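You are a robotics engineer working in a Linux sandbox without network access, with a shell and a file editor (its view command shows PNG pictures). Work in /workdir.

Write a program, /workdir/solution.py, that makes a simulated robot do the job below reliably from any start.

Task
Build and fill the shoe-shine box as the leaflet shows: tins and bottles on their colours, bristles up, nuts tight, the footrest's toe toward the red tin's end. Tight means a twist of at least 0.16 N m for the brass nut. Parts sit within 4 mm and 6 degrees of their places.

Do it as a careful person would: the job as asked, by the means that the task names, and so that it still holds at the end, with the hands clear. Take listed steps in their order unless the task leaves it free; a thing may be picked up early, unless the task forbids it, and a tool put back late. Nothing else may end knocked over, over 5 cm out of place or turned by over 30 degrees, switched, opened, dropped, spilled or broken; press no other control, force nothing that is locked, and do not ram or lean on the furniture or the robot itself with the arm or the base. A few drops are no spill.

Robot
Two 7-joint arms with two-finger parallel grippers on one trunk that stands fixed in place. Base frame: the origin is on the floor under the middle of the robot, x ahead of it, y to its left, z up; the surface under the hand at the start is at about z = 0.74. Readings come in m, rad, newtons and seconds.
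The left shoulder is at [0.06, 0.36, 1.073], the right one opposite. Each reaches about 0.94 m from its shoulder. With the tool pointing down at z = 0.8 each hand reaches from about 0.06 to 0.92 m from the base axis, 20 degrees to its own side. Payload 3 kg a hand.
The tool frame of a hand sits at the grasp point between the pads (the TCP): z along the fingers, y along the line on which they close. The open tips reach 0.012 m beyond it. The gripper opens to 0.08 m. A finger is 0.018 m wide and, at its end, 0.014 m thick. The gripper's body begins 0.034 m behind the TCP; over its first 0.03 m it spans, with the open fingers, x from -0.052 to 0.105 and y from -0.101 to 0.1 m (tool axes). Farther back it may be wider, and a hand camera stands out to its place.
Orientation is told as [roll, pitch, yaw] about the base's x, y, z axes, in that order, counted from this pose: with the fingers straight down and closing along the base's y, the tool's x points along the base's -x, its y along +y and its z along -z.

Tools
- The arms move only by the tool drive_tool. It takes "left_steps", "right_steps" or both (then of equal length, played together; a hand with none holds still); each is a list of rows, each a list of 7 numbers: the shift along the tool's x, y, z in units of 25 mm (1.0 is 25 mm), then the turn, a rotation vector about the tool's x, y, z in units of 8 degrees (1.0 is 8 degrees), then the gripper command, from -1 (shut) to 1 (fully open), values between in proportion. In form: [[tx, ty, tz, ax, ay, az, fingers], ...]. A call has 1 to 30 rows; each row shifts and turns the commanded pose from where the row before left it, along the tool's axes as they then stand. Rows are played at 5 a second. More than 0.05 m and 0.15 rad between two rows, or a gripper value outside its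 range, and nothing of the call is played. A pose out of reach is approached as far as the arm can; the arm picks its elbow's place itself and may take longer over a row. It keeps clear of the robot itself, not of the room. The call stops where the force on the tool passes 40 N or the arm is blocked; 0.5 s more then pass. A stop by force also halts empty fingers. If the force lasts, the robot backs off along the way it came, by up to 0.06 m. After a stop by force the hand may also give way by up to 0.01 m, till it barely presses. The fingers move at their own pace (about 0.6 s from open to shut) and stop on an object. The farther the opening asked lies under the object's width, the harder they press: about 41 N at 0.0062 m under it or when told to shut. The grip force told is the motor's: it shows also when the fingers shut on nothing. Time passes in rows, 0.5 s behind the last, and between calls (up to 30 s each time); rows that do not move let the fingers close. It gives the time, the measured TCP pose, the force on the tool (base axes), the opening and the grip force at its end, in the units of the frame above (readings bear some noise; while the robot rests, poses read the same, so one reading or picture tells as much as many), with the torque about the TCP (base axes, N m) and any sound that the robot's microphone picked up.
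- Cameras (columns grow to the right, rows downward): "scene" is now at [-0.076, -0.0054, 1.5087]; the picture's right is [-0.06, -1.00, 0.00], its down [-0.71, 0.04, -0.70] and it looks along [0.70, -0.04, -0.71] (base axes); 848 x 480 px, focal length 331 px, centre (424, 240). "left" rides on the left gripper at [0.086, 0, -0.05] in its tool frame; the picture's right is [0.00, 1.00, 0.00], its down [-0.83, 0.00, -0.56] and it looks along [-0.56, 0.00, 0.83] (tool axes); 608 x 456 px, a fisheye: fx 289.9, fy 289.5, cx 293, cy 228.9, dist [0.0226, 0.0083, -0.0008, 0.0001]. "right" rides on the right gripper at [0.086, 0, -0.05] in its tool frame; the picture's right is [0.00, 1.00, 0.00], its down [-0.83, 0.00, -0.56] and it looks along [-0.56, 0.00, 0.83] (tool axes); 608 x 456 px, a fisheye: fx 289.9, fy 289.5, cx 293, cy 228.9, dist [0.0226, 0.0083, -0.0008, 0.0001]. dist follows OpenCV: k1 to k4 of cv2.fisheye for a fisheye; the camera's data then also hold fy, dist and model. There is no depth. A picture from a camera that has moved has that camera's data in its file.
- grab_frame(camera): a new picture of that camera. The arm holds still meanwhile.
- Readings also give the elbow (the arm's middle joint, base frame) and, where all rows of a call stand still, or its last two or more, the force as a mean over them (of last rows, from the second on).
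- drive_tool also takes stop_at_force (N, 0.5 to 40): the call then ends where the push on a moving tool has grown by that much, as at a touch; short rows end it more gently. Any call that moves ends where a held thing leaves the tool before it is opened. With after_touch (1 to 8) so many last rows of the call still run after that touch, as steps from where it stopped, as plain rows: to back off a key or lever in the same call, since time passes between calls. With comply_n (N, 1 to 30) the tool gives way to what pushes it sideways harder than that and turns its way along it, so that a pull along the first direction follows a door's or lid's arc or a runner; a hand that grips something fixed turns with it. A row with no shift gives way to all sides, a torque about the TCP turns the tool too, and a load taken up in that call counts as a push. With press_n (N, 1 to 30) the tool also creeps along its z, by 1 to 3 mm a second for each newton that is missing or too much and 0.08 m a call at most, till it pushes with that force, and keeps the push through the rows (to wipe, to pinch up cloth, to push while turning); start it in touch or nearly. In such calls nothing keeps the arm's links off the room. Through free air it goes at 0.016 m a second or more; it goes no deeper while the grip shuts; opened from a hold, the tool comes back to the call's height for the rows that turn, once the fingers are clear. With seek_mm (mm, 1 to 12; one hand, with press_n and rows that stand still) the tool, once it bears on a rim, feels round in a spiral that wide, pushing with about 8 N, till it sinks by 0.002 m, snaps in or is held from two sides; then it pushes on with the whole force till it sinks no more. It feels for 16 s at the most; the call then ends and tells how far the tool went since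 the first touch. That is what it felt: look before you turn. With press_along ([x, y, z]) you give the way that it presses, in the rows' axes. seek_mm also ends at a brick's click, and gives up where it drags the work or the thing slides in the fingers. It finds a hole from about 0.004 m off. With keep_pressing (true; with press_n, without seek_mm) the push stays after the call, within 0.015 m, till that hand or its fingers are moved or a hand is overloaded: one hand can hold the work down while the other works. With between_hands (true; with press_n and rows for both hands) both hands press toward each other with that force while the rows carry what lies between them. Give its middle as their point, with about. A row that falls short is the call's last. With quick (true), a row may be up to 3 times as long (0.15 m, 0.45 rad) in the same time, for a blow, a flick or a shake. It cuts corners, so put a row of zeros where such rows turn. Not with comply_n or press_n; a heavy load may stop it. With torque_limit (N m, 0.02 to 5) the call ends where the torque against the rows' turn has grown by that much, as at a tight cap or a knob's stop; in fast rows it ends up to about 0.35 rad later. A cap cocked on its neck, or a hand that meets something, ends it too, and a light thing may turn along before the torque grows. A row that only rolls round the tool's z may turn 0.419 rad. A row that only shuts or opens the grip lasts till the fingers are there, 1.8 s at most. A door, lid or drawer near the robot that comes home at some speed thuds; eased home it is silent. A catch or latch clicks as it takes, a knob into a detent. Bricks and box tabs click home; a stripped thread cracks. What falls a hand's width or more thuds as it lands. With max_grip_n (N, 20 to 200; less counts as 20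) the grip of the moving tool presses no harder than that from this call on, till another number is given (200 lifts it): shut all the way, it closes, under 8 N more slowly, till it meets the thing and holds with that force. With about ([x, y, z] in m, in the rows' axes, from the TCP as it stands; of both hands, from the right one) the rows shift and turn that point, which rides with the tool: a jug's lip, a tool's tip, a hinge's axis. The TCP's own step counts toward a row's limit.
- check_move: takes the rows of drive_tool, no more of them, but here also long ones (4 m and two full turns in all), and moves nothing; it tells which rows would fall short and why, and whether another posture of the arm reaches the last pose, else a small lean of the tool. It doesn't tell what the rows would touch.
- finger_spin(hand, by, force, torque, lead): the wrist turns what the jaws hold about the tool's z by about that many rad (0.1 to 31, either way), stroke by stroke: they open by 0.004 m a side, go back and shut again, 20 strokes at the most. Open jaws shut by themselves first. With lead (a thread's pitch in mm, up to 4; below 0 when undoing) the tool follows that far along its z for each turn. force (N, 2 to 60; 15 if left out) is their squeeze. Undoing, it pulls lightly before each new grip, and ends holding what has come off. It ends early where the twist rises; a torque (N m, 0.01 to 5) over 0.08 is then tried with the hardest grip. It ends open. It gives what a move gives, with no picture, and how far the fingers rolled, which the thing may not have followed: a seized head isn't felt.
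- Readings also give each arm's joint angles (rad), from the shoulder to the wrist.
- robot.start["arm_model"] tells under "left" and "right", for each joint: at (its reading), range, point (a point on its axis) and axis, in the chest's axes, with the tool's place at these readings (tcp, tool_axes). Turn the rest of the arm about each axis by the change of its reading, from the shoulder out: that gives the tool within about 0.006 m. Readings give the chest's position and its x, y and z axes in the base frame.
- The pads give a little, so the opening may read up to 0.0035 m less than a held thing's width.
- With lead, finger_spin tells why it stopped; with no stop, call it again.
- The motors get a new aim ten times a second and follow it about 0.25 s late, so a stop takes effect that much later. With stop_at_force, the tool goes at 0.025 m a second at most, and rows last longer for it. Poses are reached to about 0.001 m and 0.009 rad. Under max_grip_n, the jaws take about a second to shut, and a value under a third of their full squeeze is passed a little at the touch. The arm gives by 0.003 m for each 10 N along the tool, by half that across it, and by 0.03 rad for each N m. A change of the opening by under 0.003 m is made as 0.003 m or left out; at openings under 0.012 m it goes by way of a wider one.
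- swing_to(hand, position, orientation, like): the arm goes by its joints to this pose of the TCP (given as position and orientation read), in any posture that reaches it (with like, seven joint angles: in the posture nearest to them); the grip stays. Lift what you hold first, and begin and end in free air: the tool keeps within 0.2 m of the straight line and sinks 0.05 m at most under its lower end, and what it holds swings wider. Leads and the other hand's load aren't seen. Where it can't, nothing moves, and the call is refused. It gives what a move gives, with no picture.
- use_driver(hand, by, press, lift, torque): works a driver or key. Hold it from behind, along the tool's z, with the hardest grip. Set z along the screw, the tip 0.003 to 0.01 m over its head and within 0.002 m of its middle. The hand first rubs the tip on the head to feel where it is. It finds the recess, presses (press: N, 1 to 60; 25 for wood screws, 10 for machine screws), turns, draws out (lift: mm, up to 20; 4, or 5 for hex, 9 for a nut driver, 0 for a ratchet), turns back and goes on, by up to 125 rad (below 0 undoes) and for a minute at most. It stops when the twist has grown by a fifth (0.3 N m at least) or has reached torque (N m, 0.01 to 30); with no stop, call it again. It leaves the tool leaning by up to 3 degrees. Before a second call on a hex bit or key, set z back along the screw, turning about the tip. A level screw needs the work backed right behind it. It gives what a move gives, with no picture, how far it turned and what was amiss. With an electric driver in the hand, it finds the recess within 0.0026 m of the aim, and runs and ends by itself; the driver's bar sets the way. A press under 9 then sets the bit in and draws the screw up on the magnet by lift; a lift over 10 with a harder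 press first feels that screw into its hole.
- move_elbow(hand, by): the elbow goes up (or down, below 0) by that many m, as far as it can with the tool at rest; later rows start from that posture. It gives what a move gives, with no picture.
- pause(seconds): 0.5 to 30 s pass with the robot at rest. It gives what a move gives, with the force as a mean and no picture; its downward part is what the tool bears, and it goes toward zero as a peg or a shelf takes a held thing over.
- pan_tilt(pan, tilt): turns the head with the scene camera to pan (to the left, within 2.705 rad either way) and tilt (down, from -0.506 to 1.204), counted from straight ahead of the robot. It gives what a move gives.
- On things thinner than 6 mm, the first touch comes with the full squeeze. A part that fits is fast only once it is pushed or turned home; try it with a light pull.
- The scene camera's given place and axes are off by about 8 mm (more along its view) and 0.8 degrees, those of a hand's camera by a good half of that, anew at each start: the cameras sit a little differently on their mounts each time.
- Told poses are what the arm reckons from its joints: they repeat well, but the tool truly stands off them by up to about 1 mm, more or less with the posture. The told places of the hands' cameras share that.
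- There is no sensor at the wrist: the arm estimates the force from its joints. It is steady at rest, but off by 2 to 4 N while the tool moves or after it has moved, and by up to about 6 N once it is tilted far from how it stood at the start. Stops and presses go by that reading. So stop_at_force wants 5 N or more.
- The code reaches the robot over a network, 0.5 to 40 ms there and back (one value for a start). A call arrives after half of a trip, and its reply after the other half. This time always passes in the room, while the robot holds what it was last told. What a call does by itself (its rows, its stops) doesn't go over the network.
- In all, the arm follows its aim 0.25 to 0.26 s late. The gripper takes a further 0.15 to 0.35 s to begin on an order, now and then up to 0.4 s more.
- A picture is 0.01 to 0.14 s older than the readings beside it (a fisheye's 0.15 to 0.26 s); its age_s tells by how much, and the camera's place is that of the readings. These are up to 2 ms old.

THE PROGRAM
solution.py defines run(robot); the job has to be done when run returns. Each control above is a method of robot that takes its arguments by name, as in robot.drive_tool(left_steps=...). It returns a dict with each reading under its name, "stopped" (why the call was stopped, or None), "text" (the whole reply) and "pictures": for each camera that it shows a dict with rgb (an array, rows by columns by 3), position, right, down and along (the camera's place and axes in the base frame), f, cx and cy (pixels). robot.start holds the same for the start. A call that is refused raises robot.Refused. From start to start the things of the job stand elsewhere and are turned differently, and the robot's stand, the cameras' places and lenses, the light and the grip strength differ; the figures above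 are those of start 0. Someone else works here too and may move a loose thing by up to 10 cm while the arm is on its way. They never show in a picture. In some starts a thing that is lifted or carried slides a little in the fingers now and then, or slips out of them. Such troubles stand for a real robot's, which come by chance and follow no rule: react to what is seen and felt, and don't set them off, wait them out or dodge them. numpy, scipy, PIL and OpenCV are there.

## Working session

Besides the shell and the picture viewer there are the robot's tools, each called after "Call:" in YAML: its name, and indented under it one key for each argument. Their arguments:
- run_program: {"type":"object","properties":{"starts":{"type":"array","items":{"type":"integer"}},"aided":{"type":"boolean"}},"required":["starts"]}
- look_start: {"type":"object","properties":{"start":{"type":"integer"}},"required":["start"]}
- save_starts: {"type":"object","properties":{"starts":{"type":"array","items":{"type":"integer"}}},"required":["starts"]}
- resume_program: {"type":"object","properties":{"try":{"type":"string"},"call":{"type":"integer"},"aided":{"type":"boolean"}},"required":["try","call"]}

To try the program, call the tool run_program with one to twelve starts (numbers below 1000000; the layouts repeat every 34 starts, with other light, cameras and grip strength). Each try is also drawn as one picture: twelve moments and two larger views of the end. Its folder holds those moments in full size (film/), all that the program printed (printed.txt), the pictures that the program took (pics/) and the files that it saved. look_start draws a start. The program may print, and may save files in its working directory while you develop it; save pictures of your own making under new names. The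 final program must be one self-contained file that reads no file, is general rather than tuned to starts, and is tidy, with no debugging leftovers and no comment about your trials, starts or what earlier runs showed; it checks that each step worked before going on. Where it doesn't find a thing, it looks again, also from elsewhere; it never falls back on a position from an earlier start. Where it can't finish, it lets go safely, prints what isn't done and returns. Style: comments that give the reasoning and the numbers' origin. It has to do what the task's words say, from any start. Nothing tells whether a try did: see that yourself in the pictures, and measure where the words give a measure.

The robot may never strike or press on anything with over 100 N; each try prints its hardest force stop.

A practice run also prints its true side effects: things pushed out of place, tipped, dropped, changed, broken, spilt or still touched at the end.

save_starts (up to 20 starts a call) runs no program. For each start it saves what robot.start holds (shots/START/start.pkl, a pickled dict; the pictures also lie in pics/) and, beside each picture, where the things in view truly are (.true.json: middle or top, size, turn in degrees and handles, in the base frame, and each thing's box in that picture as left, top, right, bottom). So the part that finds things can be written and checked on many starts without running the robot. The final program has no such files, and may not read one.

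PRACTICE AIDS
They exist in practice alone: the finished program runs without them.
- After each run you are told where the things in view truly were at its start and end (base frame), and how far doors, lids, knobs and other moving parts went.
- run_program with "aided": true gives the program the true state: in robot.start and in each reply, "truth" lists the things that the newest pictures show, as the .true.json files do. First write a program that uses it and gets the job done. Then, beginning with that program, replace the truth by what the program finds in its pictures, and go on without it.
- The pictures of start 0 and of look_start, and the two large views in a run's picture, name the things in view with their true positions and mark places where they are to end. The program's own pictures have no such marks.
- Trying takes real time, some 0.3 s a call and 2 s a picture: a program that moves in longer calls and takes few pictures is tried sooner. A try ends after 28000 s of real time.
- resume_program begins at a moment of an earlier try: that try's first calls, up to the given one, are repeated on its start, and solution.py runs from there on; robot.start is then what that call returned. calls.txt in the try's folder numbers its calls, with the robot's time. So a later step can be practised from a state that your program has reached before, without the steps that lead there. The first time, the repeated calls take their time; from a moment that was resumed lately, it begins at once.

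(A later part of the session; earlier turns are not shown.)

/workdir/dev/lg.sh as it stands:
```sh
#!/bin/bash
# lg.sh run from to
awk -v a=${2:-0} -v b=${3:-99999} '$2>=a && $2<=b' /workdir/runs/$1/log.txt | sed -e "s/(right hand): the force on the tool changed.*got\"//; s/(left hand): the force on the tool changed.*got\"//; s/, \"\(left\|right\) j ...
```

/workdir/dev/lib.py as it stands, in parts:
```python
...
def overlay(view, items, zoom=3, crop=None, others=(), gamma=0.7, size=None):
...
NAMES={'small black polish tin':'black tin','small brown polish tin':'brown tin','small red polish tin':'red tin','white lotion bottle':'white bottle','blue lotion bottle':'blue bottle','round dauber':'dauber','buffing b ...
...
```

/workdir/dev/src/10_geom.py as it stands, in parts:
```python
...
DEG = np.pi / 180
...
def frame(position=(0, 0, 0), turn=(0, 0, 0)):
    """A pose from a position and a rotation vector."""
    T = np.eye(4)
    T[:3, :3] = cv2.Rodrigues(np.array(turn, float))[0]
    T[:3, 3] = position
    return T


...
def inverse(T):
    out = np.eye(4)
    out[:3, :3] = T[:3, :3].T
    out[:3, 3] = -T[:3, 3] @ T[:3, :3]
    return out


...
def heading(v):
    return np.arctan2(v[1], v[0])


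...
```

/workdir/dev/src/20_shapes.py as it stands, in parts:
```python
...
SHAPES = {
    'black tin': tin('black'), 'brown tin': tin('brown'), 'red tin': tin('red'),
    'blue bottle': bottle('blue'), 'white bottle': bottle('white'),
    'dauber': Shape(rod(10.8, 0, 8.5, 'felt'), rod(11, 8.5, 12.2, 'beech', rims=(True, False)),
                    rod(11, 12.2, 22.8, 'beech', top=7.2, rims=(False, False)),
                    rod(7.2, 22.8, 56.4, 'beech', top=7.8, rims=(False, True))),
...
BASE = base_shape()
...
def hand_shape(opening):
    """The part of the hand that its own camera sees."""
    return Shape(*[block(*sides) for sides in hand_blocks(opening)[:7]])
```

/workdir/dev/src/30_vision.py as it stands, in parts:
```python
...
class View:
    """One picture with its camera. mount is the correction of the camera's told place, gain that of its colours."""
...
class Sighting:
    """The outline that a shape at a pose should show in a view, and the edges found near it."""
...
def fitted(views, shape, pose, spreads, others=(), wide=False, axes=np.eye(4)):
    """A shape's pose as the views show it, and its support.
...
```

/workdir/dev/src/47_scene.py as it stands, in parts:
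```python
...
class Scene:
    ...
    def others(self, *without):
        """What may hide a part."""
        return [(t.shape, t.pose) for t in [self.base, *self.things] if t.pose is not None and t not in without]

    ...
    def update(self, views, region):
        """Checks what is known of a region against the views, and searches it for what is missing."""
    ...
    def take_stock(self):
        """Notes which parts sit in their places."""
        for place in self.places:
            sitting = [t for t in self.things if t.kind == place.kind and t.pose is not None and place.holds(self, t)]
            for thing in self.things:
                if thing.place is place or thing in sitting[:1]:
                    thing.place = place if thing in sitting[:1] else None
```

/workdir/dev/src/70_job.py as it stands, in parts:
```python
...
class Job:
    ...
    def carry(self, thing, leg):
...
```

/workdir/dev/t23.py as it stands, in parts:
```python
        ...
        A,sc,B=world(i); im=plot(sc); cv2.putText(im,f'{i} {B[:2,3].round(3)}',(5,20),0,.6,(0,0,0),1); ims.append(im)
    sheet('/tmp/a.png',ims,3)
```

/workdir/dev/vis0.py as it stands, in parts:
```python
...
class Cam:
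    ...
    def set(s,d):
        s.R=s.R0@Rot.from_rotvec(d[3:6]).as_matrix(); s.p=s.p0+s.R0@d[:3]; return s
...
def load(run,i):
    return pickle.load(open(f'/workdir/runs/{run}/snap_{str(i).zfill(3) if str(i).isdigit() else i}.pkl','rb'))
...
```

```bash
cd /workdir/dev; cat >> lib.py <<'EOF'
def logged(f):
    d=pickle.load(open(f,'rb')); v=View.__new__(View); v.__dict__.update(d['view'])
    v.rgb=cv2.imdecode(d['png'],1).astype(np.float32); v.__dict__.pop('evidence',None)
    v.smooth=cv2.GaussianBlur(v.rgb,(0,0),.7); v.slopes=[cv2.Sobel(v.smooth,cv2.CV_32F,*a,scale=1/8) for a in ((1,0),(0,1))]
    v.in_front=[(hand_shape(d['gap']),d['tool'])]; return v,d
def scene_of(d):
    sc=Scene(); sc.base.pose=d['base']; sc.leaflet.pose=d['leaflet']
    for t,(k,T,p) in zip(sc.things,d['things']): t.pose=T
    sc.take_stock(); return sc
def true_of(d,kind,near):
    c=[(carry(inverse(d['B']),t['centre']),t) for t in d['truth'] or [] if NAMES.get(t['name'])==kind]
    return min(c,key=lambda e:np.linalg.norm(e[0]-near)) if c else (None,None)
def vf(run,n): return '/workdir/runs/%s/v_%03d.pkl'%(run,n)
EOF
cat > t25.py <<'EOF'
from lib import *
run=sys.argv[1]; ims=[]
for f in sorted(glob.glob(f'/workdir/runs/{run}/v_*.pkl')):
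    v,d=logged(f)
    if d['load'] is None or d['hold'] is None: continue
    k=d['things'][d['load']][0]
    im=overlay(v,[(SHAPES[k],d['tool']@d['hold'])],zoom=0.66,crop=(0,0,608,456))
    cv2.putText(im,f[-7:-4]+k,(5,15),0,0.5,(255,255,255),1); ims.append(im)
n=int(sys.argv[2]); ims=ims[n:n+16]
while len(ims)%4: ims.append(0*ims[0])
cv2.imwrite('/tmp/a.png',np.vstack([np.hstack(ims[i:i+4]) for i in range(0,len(ims),4)])[...,::-1])
EOF
export OMP_NUM_THREADS=1 OPENBLAS_NUM_THREADS=1; python3 t25.py 013_start22 0; W=190 ./lg.sh 013_start22 420 | grep -v "look\|base" | head -150
```

```text
 223  420.6      * drive_tool F7 row 8 } [0.1, 0.8, 1.3] 0.022
 223  420.6    -> 0.0018
 228  425.2    refit white bottle P 0.79 d[ 0.   0.4 -0.6] a0.2 err[-0.3  1.7 -0.6] T0 Y-98.0
 228  425.2  carry divider left c2.3 g[30.  0. 33.] l-10 place
 231  431.9    refit divider  0.64 d[ 0.3 -0.5  0.1] a0.0 err[ 0.3 -0.5 -0.4] T0 Y-90.0
 231  431.9    refit side board  0.64 d[ 0.6 -0.2  0.1] a0.1 err[ 0.6 -0.2  0.1] T0 Y-90.0
 231  431.9    refit side board  0.65 d[ 0.5 -0.8  0.1] a0.3 err[ 0.5 -0.8  0.1] T0 Y-90.0
 231  431.9    -> [-164.7  269.6   19.1] t170.0 y90.0
 238  444.8   hold 0.52 [-0.4  0.9 -0.5] [0.3 0.3 0.3] err[ 0.5 -0.1  0.7] T1 Y-90.0
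 238  444.8   lower left [ 0.8  0.  -0.5] t0.2 y-90.1 0.0160
 246  457.6      * drive_tool F7 row 12 } [-0.2, -0.8, 0.6] 0.0053
 246  457.6    -> 0.0024
 251  462.1    refit divider P 0.98 d[-0.5  0.3 -0.3] a0.2 err[0.  0.4 0.1] T0 Y-90.0
 251  462.1  carry side board right c6.4 g[-90.   0.  38.] l-30 place
 257  480.4    refit side board  0.70 d[-1.8  1.1 -0. ] a0.3 err[-1.1  0.9  0. ] T0 Y-90.0
 257  480.4    refit side board  0.61 d[-1.   2.6  0. ] a0.3 err[-0.5  1.7  0.2] T0 Y-90.0
 257  480.4    -> [-115.9  210.9   24.1] t150.0 y-89.8
 265  496.2   hold 0.44 [ 0.  -0.3 -0. ] [ 0.1  0.  -0.3] err[-2.4  0.9 -0.9] T1 Y-91.0
 265  496.2   lower right [75.2 -0.1 -0.1] t0.2 y90.0 0.0420
 273  511.8    -> 0.0001
 278  516.8    refit side board P 0.39 d[ 0.6 -0.1 -0.2] a0.3 err[-0.8  0.3 -0.7] T0 Y-90.0
 278  516.8  carry side board left c1.2 g[-45.   0.  38.] l-10 place
 282  529.6    refit side board  0.78 d[ 0.7 -0.9  0.3] a0.1 err[0.2 0.8 0.5] T0 Y-90.0
 282  529.6    refit end board  0.75 d[0.4 0.2 0. ] a0.1 err[0.4 0.2 0. ] T0 Y-90.0
 282  529.6    -> [-64.8 345.7  24.6] t170.2 y89.9
 289  542.4   hold 0.52 [0.  0.5 0.4] [ 0.  -0.4  0.3] err[0.7 0.3 0.4] T0 Y-90.0
 289  542.4   lower left [-75.9   0.3   0.3] t0.1 y-90.0 0.0420
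 295  555.1      * drive_tool F7 row 25 } [0.0, 0.4, 0.5] 0.0053
 295  555.1    -> 0.0005
 300  559.5    refit side board P 0.65 d[-0.1  0.2  0.1] a0.1 err[0.1 0.  0.1] T0 Y-90.0
 300  559.5  carry end board left c1.4 g[-30.   0. 106.] l-20 place
 303  565.5    refit end board  0.74 d[-0.2  0.1  0.1] a0.2 err[0.3 0.3 0.1] T0 Y-90.0
 303  565.5    refit end board  0.70 d[0.6 0.1 0.1] a0.1 err[0.6 0.1 0.1] T0 Y-90.0
 303  565.5    -> [  5.3 285.3  92.1] t159.9 y89.9
 310  579.9   hold 0.62 [ 0.2  0.2 -0.1] [0.2 0.1 0.1] err[-0.2  0.6 -1. ] T0 Y0.0
 310  579.9   lower left [  -0.7 -128.     0.4] t0.2 y-0.0 0.0420
 318  595.1    -> -0.0004
 323  600.1    refit end board P 0.64 d[-0.1 -0.   0.4] a0.1 err[-0.7 -0.1 -0.7] T0 Y0.0
 323  600.1  carry end board left c1.2 g[ 30.   0. 106.] l-0 place
 326  607.9    refit end board  0.78 d[-0.6  0.5  0.1] a0.2 err[0.  0.6 0.2] T0 Y-90.0
 326  607.9    -> [ 90.  325.7  92.3] t179.8 y90.0
 333  619.8   hold 0.51 [ 0.1  0.5 -0.5] [ 0.3 -0.   0. ] err[-0.9  1.  -0.4] T1 Y0.0
 333  619.8   lower left [  0.1 128.2  -0. ] t0.0 y-0.0 0.0420
 341  635.2      * drive_tool F7 row 25 } [0.2, 0.8, 0.8] 0.0115
 341  635.2    -> 0.0015
 346  639.6    refit end board P 0.63 d[ 0.2 -0.2 -0.4] a0.4 err[-0.5  0.3  0.5] T0 Y0.0
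 346  639.6  carry bridge left c1.5 g[-20.   0.  20.] l-0 place
 349  646.2    refit bridge  0.82 d[ 0.3  0.5 -0.3] a0.0 err[ 0.3  0.5 -0.3] T0 Y-90.0
 349  646.2    -> [-159.7   20.5   15.7] t180.0 y90.0
 356  658.5   refit end board P None 
 356  658.5   refit end board P None 
 356  658.5   hold 0.68 [0.1 0.7 0.3] [ 0.  -0.2  0.1] err[ 0.5  0.9 -0.2] T0 Y-90.0
 356  658.5   lower left [  0.1   0.3 110. ] t0.0 y-90.1 0.0280
 362  670.1      * drive_tool F7 row 18 } [0.5, 0.9, 0.0] 0.0357
 362  670.1    -> 0.0005
 367  674.5    refit bridge P 0.73 d[-1.5 -0.  -0. ] a0.2 err[ 0.6  0.2 -0.4] T0 Y-90.0
 367  674.5  carry nut right c0.7 g[ 0.  0. 17.] l-0 place
 371  687.9    refit nut  0.78 d[-0.5 -0.6  0. ] a0.0 err[-1.   0.2  0. ] T0 Y145.0
 371  687.9    -> [ -89.  -232.8    3. ] t179.9 y-112.6
 374  693.2   TROUBLE carry the fingers shut to 0.0 mm on the nut
 374  693.2  recover
 378  698.0  carry nut right c0.7 g[ 0.  0. 17.] l-0 place
 381  702.0    refit nut  0.71 d[0.9 2.  0. ] a0.1 err[-1.6  0.4  0. ] T0 Y13.0
 381  702.0    refit footrest  0.55 d[-0.4  1.5 -0.2] a0.2 err[-1.4  1.2 -1.2] T0 Y-90.0
 381  702.0    -> [ -89.6 -363.6    3. ] t179.9 y-151.7
 388  714.8   refit end board P 0.47 d[-0.2 -0.6  0.5] a0.8 err[-0.5  0.1 -0.5] T0 Y0.0
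 388  714.8   refit end board P None 
 388  714.8   refit bridge P None 
 388  714.8   hold 0.49 [ 0.5 -0.1  0.8] [0.  0.4 0. ] err[-1.5 -0.6  0.7] T1 Y45.0
 388  714.8   lower right [  -0.  -127.6  123.9] t0.0 y60.0 0.0140
 394  723.9      * drive_tool F7 row 5 } [0.6, -0.7, 0.8] 0.0262
 394  723.9    -> 0.0155
 397  726.0   refit end board P 0.46 d[-0.1 -0.1  0.1] a0.1 err[-0.7 -0.1 -0.5] T0 Y0.0
 397  726.0   refit end board P None 
 397  726.0   refit bridge P None 
 397  726.0   hold 0.49 [-0.4  0.1 -0.1] [ 0.   0.3 -0. ] err[-1.9 -0.9 -0.1] T0 Y45.0
 397  726.0   lower right [  -0.1 -127.8  123.8] t0.0 y60.1 0.0140
 405  737.7      * drive_tool F7 row 6 } [-0.7, 0.9, 1.7] 0.0262
 406  740.0      * drive_tool {'press_n': 10, 'seek_mm': 3, 'press_along': [0.0034733987928731586, -0.0040030806209176446, 0.9999859553245575]} {'stopped': 'stopped in row 5 (right hand): it
 406  740.0    -> 0.0073
 406  740.0   spin right nut 
 407  804.2      * finger_spin {'hand': 'right', 'by': 31, 'lead': 1, 'torque': 0.25, 'force': 20} {'stopped': None, 'fingers rolled': 18.5, 'strokes': 7} [0.3, 0.6, 1.9] 0.0413
 413  873.7      * finger_spin {'hand': 'right', 'by': 31, 'lead': 1, 'torque': 0.25, 'force': 20} {'stopped': None, 'fingers rolled': 15.708, 'strokes': 6} [0.2, 0.7, 0.5] 0.0413
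 416  913.4      * finger_spin {'hand': 'right', 'by': 31, 'lead': 1, 'torque': 0.25, 'force': 20} {'stopped': 'the twist at the wrist rose to the torque asked for', 'fingers rolled': 4.014,
 420  931.7      * finger_spin {'hand': 'right', 'by': 31, 'lead': 1, 'torque': 0.25, 'force': 20} {'stopped': 'the twist at the wrist rose to the torque asked for', 'fingers rolled': 0.524,
 424  934.8    refit nut P 0.67 d[0.  0.4 0.3] a0.0 err[-1.4  0.6 -0.8] T0 Y42.0
 424  934.8  carry nut right c0.6 g[ 0.  0. 17.] l-0 via [-175. -160.  -14.] t0.0 y60.0
 427  940.4    refit nut  -0.36 d[0. 0. 0.] a0.0 err[-74.  -47.8   0. ] T0 Y142.0
 427  940.4    review [ -89.  -232.8   -6. ] 0.1250 0.2100
 436  957.7     refit nut  -0.39 d[0. 0. 0.] a0.0 err[-74.  -47.8   0. ] T0 Y142.0
 436  957.7     refit nut P 0.44 d[ 0.2 -0.  -1.2] a0.1 err[-1.3  1.2 -2.5] T0 Y42.0
 436  957.7     refit footrest  0.72 d[ 1.4 -0.3 -1. ] a0.6 err[ 0.  -0.1 -2.1] T0 Y-90.0
 436  957.7     refit end board P 0.56 d[0.3 0.8 0.1] a0.7 err[-1.8  1.5 -0.8] T0 Y0.0
 436  957.7     found nut [ -15.8 -184.2  -14. ] t0.0 y-0.2 0.44 err[-0.8  0.8  0. ] T0 Y142.0
 436  957.7     search took 1 leaflet [185.7  89.8 -21.3] t0.1 y4.0
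 436  957.7    -> None
 436  957.7  review [ -15.8 -184.2   -6. ] 0.1250 0.2100
 445  979.2   refit red tin P 0.27 d[ 0.  -0.2  0.4] a0.3 err[-1.5 -0.4 -1. ] T0 Y-84.0
 445  979.2   refit brush P None 
 445  979.2   refit nut  0.80 d[-0.3 -0.9  0. ] a0.0 err[-1.1 -0.1  0. ] T0 Y142.0
 445  979.2   refit nut P 0.51 d[-0.  -0.1  1.4] a0.1 err[-1.4  0.3 -0.9] T0 Y42.0
 445  979.2   refit end board P 0.57 d[ 0.4 -0.2 -0.1] a0.6 err[-1.4  0.4 -0.8] T0 Y0.0
 445  979.2  review [ -16.1 -185.1   -6. ] 0.1250 0.2100
 454 1001.0   refit red tin P 0.30 d[ 0.1 -0.2  0.1] a0.2 err[-1.3 -0.5 -0.9] T0 Y-84.0
 454 1001.0   refit brush P None 
 454 1001.0   refit nut  0.81 d[-0.   0.1  0. ] a0.0 err[-1.1 -0.   0. ] T0 Y142.0
 454 1001.0   refit nut P 0.52 d[-0.2  0.1  0.2] a0.2 err[-1.4  0.5 -0.6] T0 Y42.0
 454 1001.0   refit end board P 0.59 d[-0.1  0.  -0. ] a0.1 err[-1.3  0.5 -0.8] T0 Y0.0
 454 1001.0  review [ -16.1 -185.    -6. ] 0.1250 0.2100
 463 1023.0   refit red tin P 0.38 d[-0.  -0.1  0.3] a0.2 err[-1.5 -0.5 -0.8] T0 Y-84.0
 463 1023.0   refit brush P None 
 463 1023.0   refit nut  0.81 d[-0.3  0.1  0. ] a0.0 err[-1.3  0.   0. ] T0 Y142.0
 463 1023.0   refit nut P 0.57 d[-0.   0.   0.1] a0.1 err[-1.7  0.6 -0.7] T0 Y42.0
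 463 1023.0   refit end board P 0.61 d[0.  0.1 0.2] a0.1 err[-1.5  0.8 -0.8] T0 Y0.0
 463 1023.0  carry nut right c2.7 g[ 0.  0. 17.] l-20 via [-175. -190.  -14.] t0.0 y60.0
 466 1030.8    refit nut  0.59 d[-0.3 -0.9  0. ] a0.0 err[-1.7 -0.9  0. ] T0 Y142.0
 466 1030.8    -> [ -16.7 -185.9    3. ] t160.1 y-110.5
 470 1037.5   set_down right [-175. -190.  -14.] t0.0 y60.0
 473 1042.2    refit end board P None 
 473 1042.2    refit end board P None 
 473 1042.2    refit bridge P None 
 473 1042.2    hold 0.48 [-1.6  0.   1.8] [ 0.1 -0.2 -0.1] err[-1.3  2.2 -1.9] T0 Y132.0
 473 1042.2    lower right [-175. -190.  -14.] t0.0 y60.0 0.0160
 481 1055.3       * drive_tool F7 row 12 } [0.5, -0.3, 1.9] 0.0252
 481 1055.3     -> -0.0017
 486 1059.5    refit nut  0.64 d[-1.5 -1.9 -0. ] a0.0 err[-1.3  0.1  0. ] T0 Y132.0
 486 1059.5  carry nut left c0.7 g[ 0.  0. 17.] l-0 place
 491 1073.8    refit nut  0.54 d[2.2 1.3 0.1] a0.0 err[0.9 1.4 0.1] T0 Y132.0
 491 1073.8    -> [-174.1 -190.6    3.1] t180.0 y83.9
 499 1089.0   refit end board P None 
 499 1089.0   refit end board P 0.57 d[-0.1  0.3 -1.1] a0.2 err[ 0.1  0.1 -0.8] T0 Y0.0
 499 1089.0   refit bridge P None 
 499 1089.0   hold 0.46 [0.5 0.  0.5] [-0. -0.  0.] err[-1.2  1.4  0.4] T0 Y168.0
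 499 1089.0   lower left [ -0.1 128.3 124.1] t0.0 y-59.9 0.0140
 507 1100.8      * drive_tool F7 row 6 } [-1.8, 0.8, -0.2] 0.0262
 507 1100.8    -> 0.0136
 510 1102.9   refit end board P None 
 510 1102.9   refit end board P 0.57 d[ 0.  -0.8  0.1] a0.5 err[ 0.8 -0.6 -0.7] T0 Y0.0
 510 1102.9   refit bridge P None 
 510 1102.9   hold 0.46 [-0.1  0.3  0.1] [0.  0.1 0. ] err[-0.7  1.3  0. ] T0 Y168.0
 510 1102.9   lower left [  0.5 127.1 124.1] t0.0 y-60.0 0.0140
 518 1114.6      * drive_tool F7 row 6 } [0.3, 0.9, -0.6] 0.0262
 519 1117.7      * drive_tool {'press_n': 10, 'seek_mm': 3, 'press_along': [-0.0005732099307256478, 0.0010679343869251369, 0.9999992654729905]} {'stopped': 'stopped in row 5 (left hand): it 
 519 1117.7    -> 0.0072
 519 1117.7   spin left nut 
 520 1182.2      * finger_spin {'hand': 'left', 'by': 31, 'lead': 1, 'torque': 0.25, 'force': 20} {'stopped': None, 'fingers rolled': 18.675, 'strokes': 7} [-0.6, 0.0, -0.2] 0.0413
 523 1247.5      * finger_spin {'hand': 'left', 'by': 31, 'lead': 1, 'torque': 0.25, 'force': 20} {'stopped': None, 'fingers rolled': 15.708, 'strokes': 6} [-0.1, -0.3, -0.2] 0.0413
 525 1285.5      * finger_spin {'hand': 'left', 'by': 31, 'lead': 1, 'torque': 0.25, 'force': 20} {'stopped': 'the twist at the wrist rose to the torque asked for', 'fingers rolled': 3.787, 
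 528 1300.6      * finger_spin {'hand': 'left', 'by': 31, 'lead': 1, 'torque': 0.25, 'force': 20} {'stopped': 'the twist at the wrist rose to the torque asked for', 'fingers rolled': 0.017, 
 532 1303.7    refit nut P 0.61 d[0.7 1.2 0.1] a0.1 err[-0.4  0.9 -0.8] T0 Y165.0
```

View /tmp/a.png

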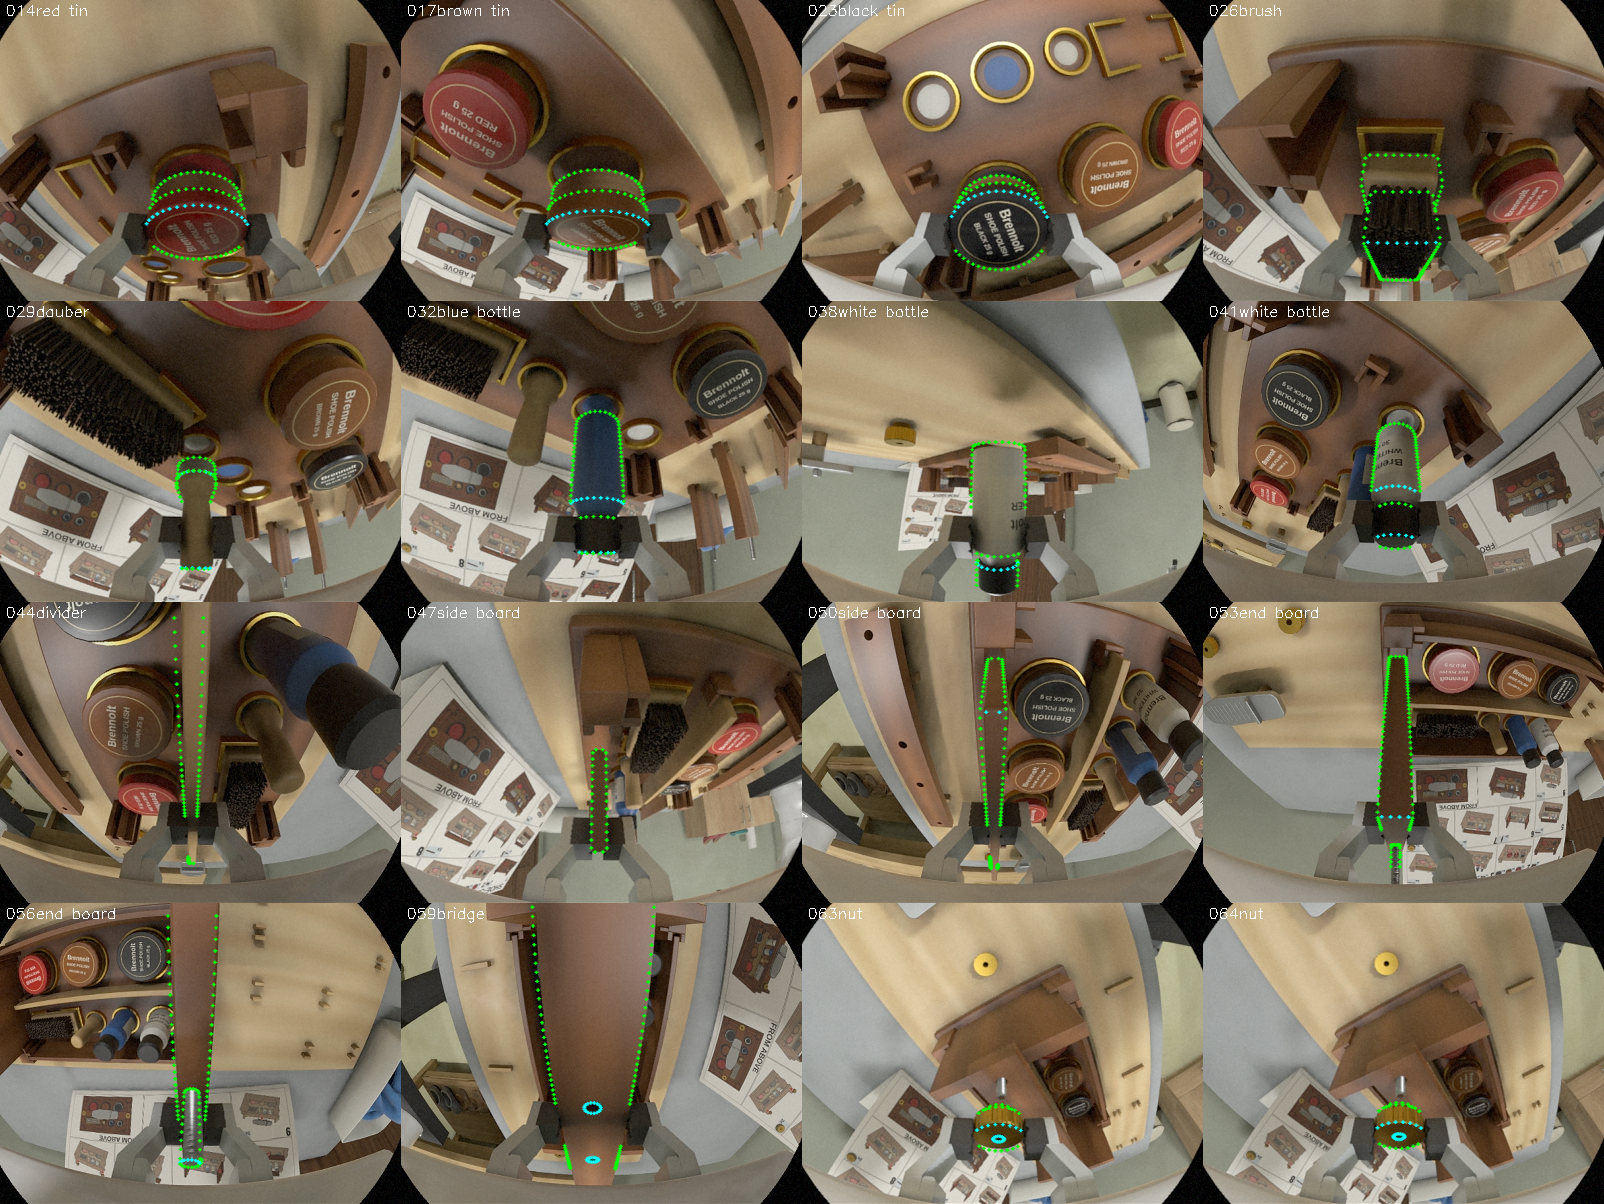

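```bash
cd /workdir/dev; export OMP_NUM_THREADS=1 OPENBLAS_NUM_THREADS=1; cat > t26.py <<'EOF'
from lib import *
np.set_printoptions(suppress=True,precision=1,linewidth=200)
for run in sys.argv[1:]:
  for f in sorted(glob.glob(f'/workdir/runs/{run}/v_*.pkl'))[12:]:
    v,d=logged(f); sc=scene_of(d); old=sc.base.pose
    if f.endswith('013.pkl'): print([ (t['name']) for t in d['truth']])
    level = frame(old[:3, 3] * (1, 1, 0), (0, 0, heading(old[:, 0])))
    oth=sc.others(sc.base)
    fits = [fitted([v], BASE, level, spreads, oth, wide) for spreads, wide in (((1, 1, 0.7, 0.12, 0.12, 0.2), False), ((4, 4, 0.7, 0.12, 0.12, 1), True))]
    n=Sighting(v,BASE,level,oth,3).weights.sum()/4
    dd=np.linalg.norm(carry(fits[0][0]-fits[1][0],BASE.corners),axis=1).max()*1000
    if dd>1.5: print(run,f[-7:-4],'n %.0f'%n,*['%s %.1f %.2f |'%(P[:3,3]*1000,heading(P[:,0])/DEG,s) for P,s in fits],'gain %.1f'%((fits[1][1]-fits[0][1])*n))
EOF
python3 t26.py 013_start22 013_start1 > /tmp/o1 & python3 t26.py 013_start6 > /tmp/o2; wait; cat /tmp/o1 /tmp/o2 | cut -c1-400 | head -120
```

```text
['side board', 'end board', 'side board', 'end board', 'pale divider', 'small black polish tin', 'small brown polish tin', 'small red polish tin', 'white lotion bottle', 'blue lotion bottle', 'round dauber', 'buffing brush', 'bridge board', 'cast footrest', 'brass nut', 'brass nut']
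013_start22 016 n 23 [-1.5  0.2 -0.7] -0.1 0.51 | [-1.3 -1.  -0.4] -0.4 0.50 | gain -0.1
013_start22 036 n 51 [-1.1 -0.7 -1.6] -0.0 0.42 | [-1.8 -4.6 -1.1] -0.2 0.42 | gain -0.0
013_start22 039 n 91 [-1.  -0.9 -1.1] -0.1 0.35 | [-3.7 -2.1 -1. ] -1.3 0.37 | gain 2.2
013_start22 040 n 95 [-3.2 -1.2  0.5] -1.1 0.28 | [ 0.5  0.  -0.3] -0.1 0.49 | gain 20.2
013_start22 043 n 54 [0.3 0.5 0.4] -0.1 0.45 | [-0.9  1.3  0.7] -0.5 0.46 | gain 0.5
013_start22 061 n 29 [-0.4  0.6 -0.2] -0.1 0.36 | [ 5.9  1.2 -0.3] 0.5 0.33 | gain -1.0
013_start22 062 n 40 [-1.4  0.1 -0.5] -0.1 0.30 | [-3.1 -0.5 -0.2] 0.3 0.31 | gain 0.3
013_start22 080 n 33 [-1.7  1.5 -0.3] 0.2 0.32 | [-6.6  3.1 -0.8] 0.5 0.38 | gain 1.8
013_start22 081 n 42 [-4.1  0.8  0.6] 0.6 0.38 | [-2.3  1.5  0.1] 0.5 0.40 | gain 0.4
013_start22 082 n 34 [-2.9  1.7  0.1] 0.7 0.34 | [-0.5  1.2 -0.2] 0.5 0.41 | gain 2.2
['side board', 'end board', 'side board', 'end board', 'pale divider', 'small black polish tin', 'small brown polish tin', 'small red polish tin', 'white lotion bottle', 'blue lotion bottle', 'round dauber', 'buffing brush', 'bridge board', 'cast footrest', 'brass nut', 'brass nut']
013_start1 047 n 98 [1.3 0.2 0. ] 0.1 0.41 | [ 1.9  0.  -0.1] 0.4 0.41 | gain 0.5
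013_start1 059 n 27 [ 1.1  0.2 -0.2] 0.2 0.28 | [-0.2  0.4 -0.1] 0.7 0.28 | gain 0.1
['side board', 'end board', 'side board', 'end board', 'pale divider', 'small black polish tin', 'small brown polish tin', 'small red polish tin', 'white lotion bottle', 'blue lotion bottle', 'round dauber', 'buffing brush', 'bridge board', 'cast footrest', 'brass nut', 'brass nut']
013_start6 013 n 63 [0.8 0.2 0.9] -0.0 0.36 | [1.6 1.5 0.5] -0.2 0.36 | gain 0.1
013_start6 025 n 70 [0.1 1.1 0.5] -0.0 0.46 | [0.2 2.  0.2] -0.4 0.47 | gain 0.4
013_start6 037 n 2 [-0.7 -0.1  0.1] 0.0 0.53 | [-0.7  2.3 -0. ] 0.0 0.61 | gain 0.2
```

```bash
cd /workdir/dev; for r in 013_start1 013_start0; do grep -n "finger_spin\|seek_mm\|carry nut\|refit nut P\|hold" ../runs/$r/log.txt | grep -A40 "carry nut" | sed "s/{'hand.*'force': 20}//; s/{'press_n[^}]*}//" | cut -c1-330 | head -32; done; grep -c . ../runs/013_start1/calls.txt; grep finger_spin ../runs/013_start1/calls.txt | cut -c1-300
```

```text
276: 357  632.5  carry nut right c0.8 g[ 0.  0. 17.] l-0 place
288: 368  657.8   hold 0.49 [-0.4  0.4 -0.1] [0. 0. 0.] err[ 0.1 -0.2 -0.7] T0 Y-17.0
293: 377  733.4      * finger_spin  {'stopped': None, 'fingers rolled': 18.5, 'strokes': 7} [2.2, -0.6, 0.7] 0.0418
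294: 380  797.3      * finger_spin  {'stopped': None, 'fingers rolled': 15.708, 'strokes': 6} [0.3, -0.8, -1.5] 0.0414
295: 384  847.8      * finger_spin  {'stopped': 'the twist at the wrist rose to the torque asked for', 'fingers rolled': 6.336, 'strokes': 5} [0.6, 0.7, -2.3] 0.0414
296: 386  860.6      * finger_spin  {'stopped': 'the twist at the wrist rose to the torque asked for', 'fingers rolled': 0.035, 'strokes': 2} [0.5, 1.3, -0.4] 0.0396
300: 390  863.6    refit nut P 0.55 d[-0.4 -0.   0.3] a0.1 err[-0.2 -0.1 -1.1] T0 Y-18.0
301: 390  863.6  carry nut right c0.8 g[ 0.  0. 17.] l-0 place
314: 403  888.6  carry nut right c0.8 g[ 0.  0. 17.] l-0 place
325: 415  913.2   hold 0.56 [-0.2  0.3  0.7] [ 0.1  0.3 -0. ] err[-1.5 -1.6  0.1] T0 Y-76.0
334: 426  926.9   hold 0.57 [-0.5  0.2  0.3] [ 0.1  0.3 -0. ] err[-1.4 -0.9 -0.5] T0 Y-76.0
337: 435  945.1      * drive_tool  {'stopped': 'stopped in row 5 (right hand): it sank and bears again, or is held from two sides; the commanded pose is now the measured one', "right joints allow a turn about the tool's z of": [3.142, -3.142], 'the right tool went since the first touch': [-0.0013, -0.0019, -0.0003], 'stopped in 
340: 436 1008.5      * finger_spin  {'stopped': None, 'fingers rolled': 18.5, 'strokes': 7} [0.3, -0.1, 0.3] 0.0392
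341: 442 1077.3      * finger_spin  {'stopped': None, 'fingers rolled': 15.708, 'strokes': 6} [0.0, -0.1, -1.2] 0.0403
342: 444 1156.5      * finger_spin  {'stopped': 'the twist at the wrist rose to the torque asked for', 'fingers rolled': 8.098, 'strokes': 9} [1.4, -2.5, -0.4] 0.04
343: 448 1232.5      * finger_spin  {'stopped': None, 'fingers rolled': 16.773, 'strokes': 7} [0.4, -0.3, 0.0] 0.04
344: 451 1309.2      * finger_spin  {'stopped': 'the twist at the wrist rose to the torque asked for', 'fingers rolled': 9.617, 'strokes': 7} [-1.1, -2.1, -1.9] 0.041
345: 454 1354.2      * finger_spin  {'stopped': 'the twist at the wrist rose to the torque asked for', 'fingers rolled': 4.992, 'strokes': 5} [0.7, -1.1, -1.0] 0.041
349: 458 1357.2    refit nut P 0.58 d[-0.9 -0.4  0.1] a0.2 err[-0.6 -0.1 -1.3] T0 Y-82.0
361: 468 1379.6   hold 0.43 [ 0.5  0.1 -0. ] [0.1 0.2 0.2] err[-0.3 -0.3 -0.5] T0 Y-90.0
314: 376  724.6  carry nut right c0.7 g[ 0.  0. 17.] l-0 place
326: 388  751.0   hold 0.49 [0.2 0.2 0.4] [0.  0.2 0. ] err[-0.8 -1.9  0.5] T0 Y-9.0
335: 393  756.7   hold 0.50 [-0.6  0.2 -0.2] [ 0.   0.1 -0. ] err[-1.3 -1.4  0.6] T0 Y-9.0
340: 402  834.3      * finger_spin  {'stopped': None, 'fingers rolled': 19.024, 'strokes': 7} [-0.3, 2.3, -1.1] 0.0414
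341: 409  905.5      * finger_spin  {'stopped': None, 'fingers rolled': 15.708, 'strokes': 6} [1.1, 0.5, 0.0] 0.0393
342: 412  942.3      * finger_spin  {'stopped': 'the twist at the wrist rose to the torque asked for', 'fingers rolled': 3.211, 'strokes': 4} [-1.8, 0.7, -2.5] 0.0403
343: 417  960.2      * finger_spin  {'stopped': 'the twist at the wrist rose to the torque asked for', 'fingers rolled': 0.017, 'strokes': 2} [-0.9, 0.9, -1.1] 0.0396
347: 421  963.2    refit nut P 0.66 d[-0.7 -0.1  0.3] a0.1 err[-1.  -0.3 -0.8] T0 Y-14.0
348: 421  963.2  carry nut right c0.8 g[ 0.  0. 17.] l-0 place
361: 433  985.6  carry nut right c0.9 g[ 0.  0. 17.] l-0 place
373: 443 1004.6   hold 0.49 [ 1.6 -0.2 -0.7] [-0.   2.4  0. ] err[ 0.1 -0.2  0.5] T2 Y-11.0
378: 452 1041.4      * finger_spin  {'stopped': 'the grip shut on nothing', 'fingers rolled': 0.716, 'strokes': 1} [-0.4, 1.9, -0.4] 0.0
382: 456 1044.4    refit nut P -0.05 d[0. 0. 0.] a0.0 err[-7.7 16.1  0.4] T0 Y-13.0
391: 465 1063.0     refit nut P -0.14 d[0. 0. 0.] a0.0 err[-7.7 16.1  0.4] T0 Y-13.0
431: 484 1146.0    refit nut P -0.12 d[0. 0. 0.] a0.0 err[152.7  91.8 138.4] T0 Y-50.0
482
377 733.4 s finger_spin
380 797.3 s finger_spin
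384 847.8 s finger_spin
386 860.6 s finger_spin
436 1008.5 s finger_spin
442 1077.3 s finger_spin
444 1156.5 s finger_spin
448 1232.5 s finger_spin
451 1309.2 s finger_spin
454 1354.2 s finger_spin
```

```bash
cd /workdir/dev; sed -n 301,350p ../runs/013_start1/log.txt | sed "s/{'hand.*'force': 20}//; s/{'press_n[^}]*}//; s/(right hand): the force on the tool changed.*got\"//" | cut -c1-520; cat ../runs/013_start1/printed.txt
```

```text
 390  863.6  carry nut right c0.8 g[ 0.  0. 17.] l-0 place
 390  863.6   approach nut right c0.8 g[ 0.  0. 17.] l-0 place
 393  870.1    look 59 right gap 35.6 q7 -34 miss 1.0 0.3
 393  870.1    refit nut  -0.33 d[0. 0. 0.] a0.0 err[-11.5 -94.8   0.8] T0 Y-131.0
 393  870.1    review [-163.5 -400.8   -5.2] 0.1250 0.2100
 396  874.0     look 60 right gap 79.9 q7 -36 miss 0.9 0.3
 399  879.4     look 61 right gap 79.9 q7 -115 miss 0.6 0.2
 403  888.6     look 62 right gap 79.9 q7 61 miss 1.3 0.2
 403  888.6     base 0.48 [ 1.   0.4 -0.4] [ 0.  -0.   0.2]
 403  888.6     refit nut  -0.35 d[0. 0. 0.] a0.0 err[-11.5 -94.8   0.8] T0 Y-131.0
 403  888.6     found nut [-150.9 -306.4  -14. ] t0.0 y0.2 0.44 err[ 1.1 -0.4  0. ] T0 Y-131.0
 403  888.6     search took 1 leaflet [187.2  72.4 -20.7] t0.2 y-1.2
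 403  888.6    -> None
 403  888.6  carry nut right c0.8 g[ 0.  0. 17.] l-0 place
 403  888.6   approach nut right c0.8 g[ 0.  0. 17.] l-0 place
 406  896.5    look 63 right gap 36.4 q7 -28 miss 0.8 0.2
 406  896.5    refit nut  0.66 d[-1.2 -0.8  0. ] a0.0 err[-0.1 -1.2  0. ] T0 Y-131.0
 406  896.5    -> [-152.1 -307.2    3. ] t179.9 y-145.8
 406  896.5   take nut right c0.8 g[ 0.  0. 17.] l-0 place [-152.1 -307.2    3. ] t179.9 y-145.8
 415  913.2   look 64 right gap 26.3 q7 -44 miss 2.2 0.3
 415  913.2   base 0.38 [ 0.   0.6 -0.6] [-0.  -0.   0.2]
 415  913.2   refit end board P None 
 415  913.2   refit end board P 0.66 d[-0.5  0.2  0.8] a0.8 err[-1.   0.8 -0.6] T0 Y0.0
 415  913.2   refit bridge P None 
 415  913.2   hold 0.56 [-0.2  0.3  0.7] [ 0.1  0.3 -0. ] err[-1.5 -1.6  0.1] T0 Y-76.0
 415  913.2   lower right [ -0.4 128.5 123.3] t0.0 y90.2 0.0140
 423  924.8      * drive_tool {'stop_at_force': 7} {'stopped': "stopped in row 6 } [1.8, -0.8, -1.7] 0.0263
 423  924.8    -> 0.0140
 426  926.9   look 65 right gap 26.3 q7 -44 miss 0.5 0.2
 426  926.9   base 0.38 [-0.2  0.7 -0.7] [-0.  -0.   0.1]
 426  926.9   refit end board P None 
 426  926.9   refit end board P 0.67 d[0.1 0.5 0.1] a0.2 err[-1.1  0.4 -0.7] T0 Y0.0
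 426  926.9   refit bridge P None 
 426  926.9   hold 0.57 [-0.5  0.2  0.3] [ 0.1  0.3 -0. ] err[-1.4 -0.9 -0.5] T0 Y-76.0
 426  926.9   lower right [ -0.4 129.3 123.2] t0.0 y90.1 0.0140
 434  938.4      * drive_tool {'stop_at_force': 7} {'stopped': "stopped in row 6 } [1.3, -1.2, -1.0] 0.0263
 435  945.1      * drive_tool  {'stopped': 'stopped in row 5 (right hand): it sank and bears again, or is held from two sides; the commanded pose is now the measured one', "right joints allow a turn about the tool's z of": [3.142, -3.142], 'the right tool went since the first touch': [-0.0013, -0.0019, -0.0003], 'stopped in row 5 (right hand)': 'it sank and bears again, or is held from two sides; the commanded pose is now the measured one'} [1.0, -2.9, -0.8] 0.0252
 435  945.1    -> 0.0072
 435  945.1   spin right nut 
 436 1008.5      * finger_spin  {'stopped': None, 'fingers rolled': 18.5, 'strokes': 7} [0.3, -0.1, 0.3] 0.0392
 442 1077.3      * finger_spin  {'stopped': None, 'fingers rolled': 15.708, 'strokes': 6} [0.0, -0.1, -1.2] 0.0403
 444 1156.5      * finger_spin  {'stopped': 'the twist at the wrist rose to the torque asked for', 'fingers rolled': 8.098, 'strokes': 9} [1.4, -2.5, -0.4] 0.04
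 448 1232.5      * finger_spin  {'stopped': None, 'fingers rolled': 16.773, 'strokes': 7} [0.4, -0.3, 0.0] 0.04
 451 1309.2      * finger_spin  {'stopped': 'the twist at the wrist rose to the torque asked for', 'fingers rolled': 9.617, 'strokes': 7} [-1.1, -2.1, -1.9] 0.041
 454 1354.2      * finger_spin  {'stopped': 'the twist at the wrist rose to the torque asked for', 'fingers rolled': 4.992, 'strokes': 5} [0.7, -1.1, -1.0] 0.041
 456 1356.2   confirm right nut
 458 1357.2    look 66 right gap 41.0 q7 14 miss 0.4 0.0
 458 1357.2    base 0.37 [-0.3 -0.2 -0.5] [ 0.1  0.  -0.2]
 458 1357.2    refit nut P 0.58 d[-0.9 -0.4  0.1] a0.2 err[-0.6 -0.1 -1.3] T0 Y-82.0
 458 1357.2  carry footrest right c0.0 g[ 0.  0. 21.] l-0 place
The box is built and filled.
```

```bash
cd /workdir/dev; export OMP_NUM_THREADS=1 OPENBLAS_NUM_THREADS=1; cat > t27.py <<'EOF'
# true moves of things that were not held, between consecutive logged pictures
from lib import *
np.set_printoptions(suppress=True,precision=0,linewidth=200)
for run in sys.argv[1:]:
    last={}; held=set()
    for f in sorted(glob.glob(f'/workdir/runs/{run}/v_*.pkl'))[:90]:
        d=pickle.load(open(f,'rb'))
        if d['B'] is None: continue
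        if d['load'] is not None: held.add(d['things'][d['load']][0])
        now={}
        for t in d['truth']: now.setdefault(NAMES.get(t['name'],t['name']),[]).append(carry(inverse(d['B']),t['centre'])*1000)
        for k,cs in now.items():
            for c in cs:
                if k in last and min(np.linalg.norm(c-o) for o in last[k])>8 and c[2]<40 and (abs(c[1])>150 or abs(c[0])>100): print(run,f[-7:-4],k,c,'held before' if k in held else '', last[k][:2])
                last.setdefault(k,[]).append(c)
EOF
python3 t27.py 013_start0 013_start1 013_start22 013_start6 | cut -c1-170 | head -40
```

```text
013_start0 001 side board [-65. 300.   7.]  [array([-115.,  300.,    7.])]
013_start0 001 nut [-169. -226.   -6.]  [array([-159., -418.,   -6.])]
013_start0 034 dauber [-130. -383.   25.] held before [array([ 184., -257.,  -16.]), array([ 184., -257.,  -16.])]
013_start0 035 dauber [-131. -383.   -4.] held before [array([ 184., -257.,  -16.]), array([ 184., -257.,  -16.])]
013_start0 073 side board [ 69. 249.  22.] held before [array([-115.,  300.,    7.]), array([-65., 300.,   7.])]
013_start0 073 side board [-82. 242.  22.] held before [array([-115.,  300.,    7.]), array([-65., 300.,   7.])]
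013_start0 073 divider [ -6. 246.  17.] held before [array([-165.,  300.,    2.]), array([-165.,  300.,    2.])]
013_start0 073 black tin [-47. 317.  12.] held before [array([ -90., -215.,   -3.]), array([ -90., -215.,   -3.])]
013_start0 073 brown tin [-43. 244.  12.] held before [array([-146., -292.,   -3.]), array([-146., -292.,   -3.])]
013_start0 073 red tin [-39. 172.  12.] held before [array([ -89., -420.,   -3.]), array([ -89., -420.,   -3.])]
013_start0 073 dauber [ 35. 246.  30.] held before [array([ 184., -257.,  -16.]), array([ 184., -257.,  -16.])]
013_start0 073 brush [ 33. 181.  17.] held before [array([  62., -389.,    2.]), array([  62., -389.,    2.])]
013_start0 073 nut [-153. -224.   -6.] held before [array([-159., -418.,   -6.]), array([-169., -226.,   -6.])]
013_start0 074 side board [ 73. 241.  22.] held before [array([-115.,  300.,    7.]), array([-65., 300.,   7.])]
013_start0 074 side board [-78. 227.  22.] held before [array([-115.,  300.,    7.]), array([-65., 300.,   7.])]
013_start0 074 divider [ -2. 235.  17.] held before [array([-165.,  300.,    2.]), array([-165.,  300.,    2.])]
013_start0 074 black tin [-46. 304.  12.] held before [array([ -90., -215.,   -3.]), array([ -90., -215.,   -3.])]
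013_start0 074 brown tin [-39. 231.  12.] held before [array([-146., -292.,   -3.]), array([-146., -292.,   -3.])]
013_start0 074 red tin [-32. 159.  12.] held before [array([ -89., -420.,   -3.]), array([ -89., -420.,   -3.])]
013_start0 074 dauber [ 39. 237.  30.] held before [array([ 184., -257.,  -16.]), array([ 184., -257.,  -16.])]
013_start0 074 brush [ 40. 171.  17.] held before [array([  62., -389.,    2.]), array([  62., -389.,    2.])]
013_start1 001 side board [-65. 300.   7.]  [array([-115.,  300.,    7.])]
013_start1 001 nut [-165. -400.   -3.]  [array([-152., -306.,   -6.])]
013_start22 001 side board [-65. 300.   7.]  [array([-115.,  300.,    7.])]
013_start22 001 nut [ -88. -364.   -6.]  [array([ -88., -233.,   -6.])]
013_start22 039 white bottle [-172. -204.   25.] held before [array([  17., -493.,  -12.]), array([  17., -493.,  -12.])]
013_start22 062 nut [ -15. -185.   -6.]  [array([ -88., -233.,   -6.]), array([ -88., -364.,   -6.])]
013_start22 080 nut [-173. -190.   22.] held before [array([ -88., -233.,   -6.]), array([ -88., -364.,   -6.])]
013_start22 081 nut [-175. -192.   -6.] held before [array([ -88., -233.,   -6.]), array([ -88., -364.,   -6.])]
013_start6 001 side board [-65. 300.   7.]  [array([-115.,  300.,    7.])]
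013_start6 001 nut [-158. -285.   -6.]  [array([-144., -226.,   -6.])]
```

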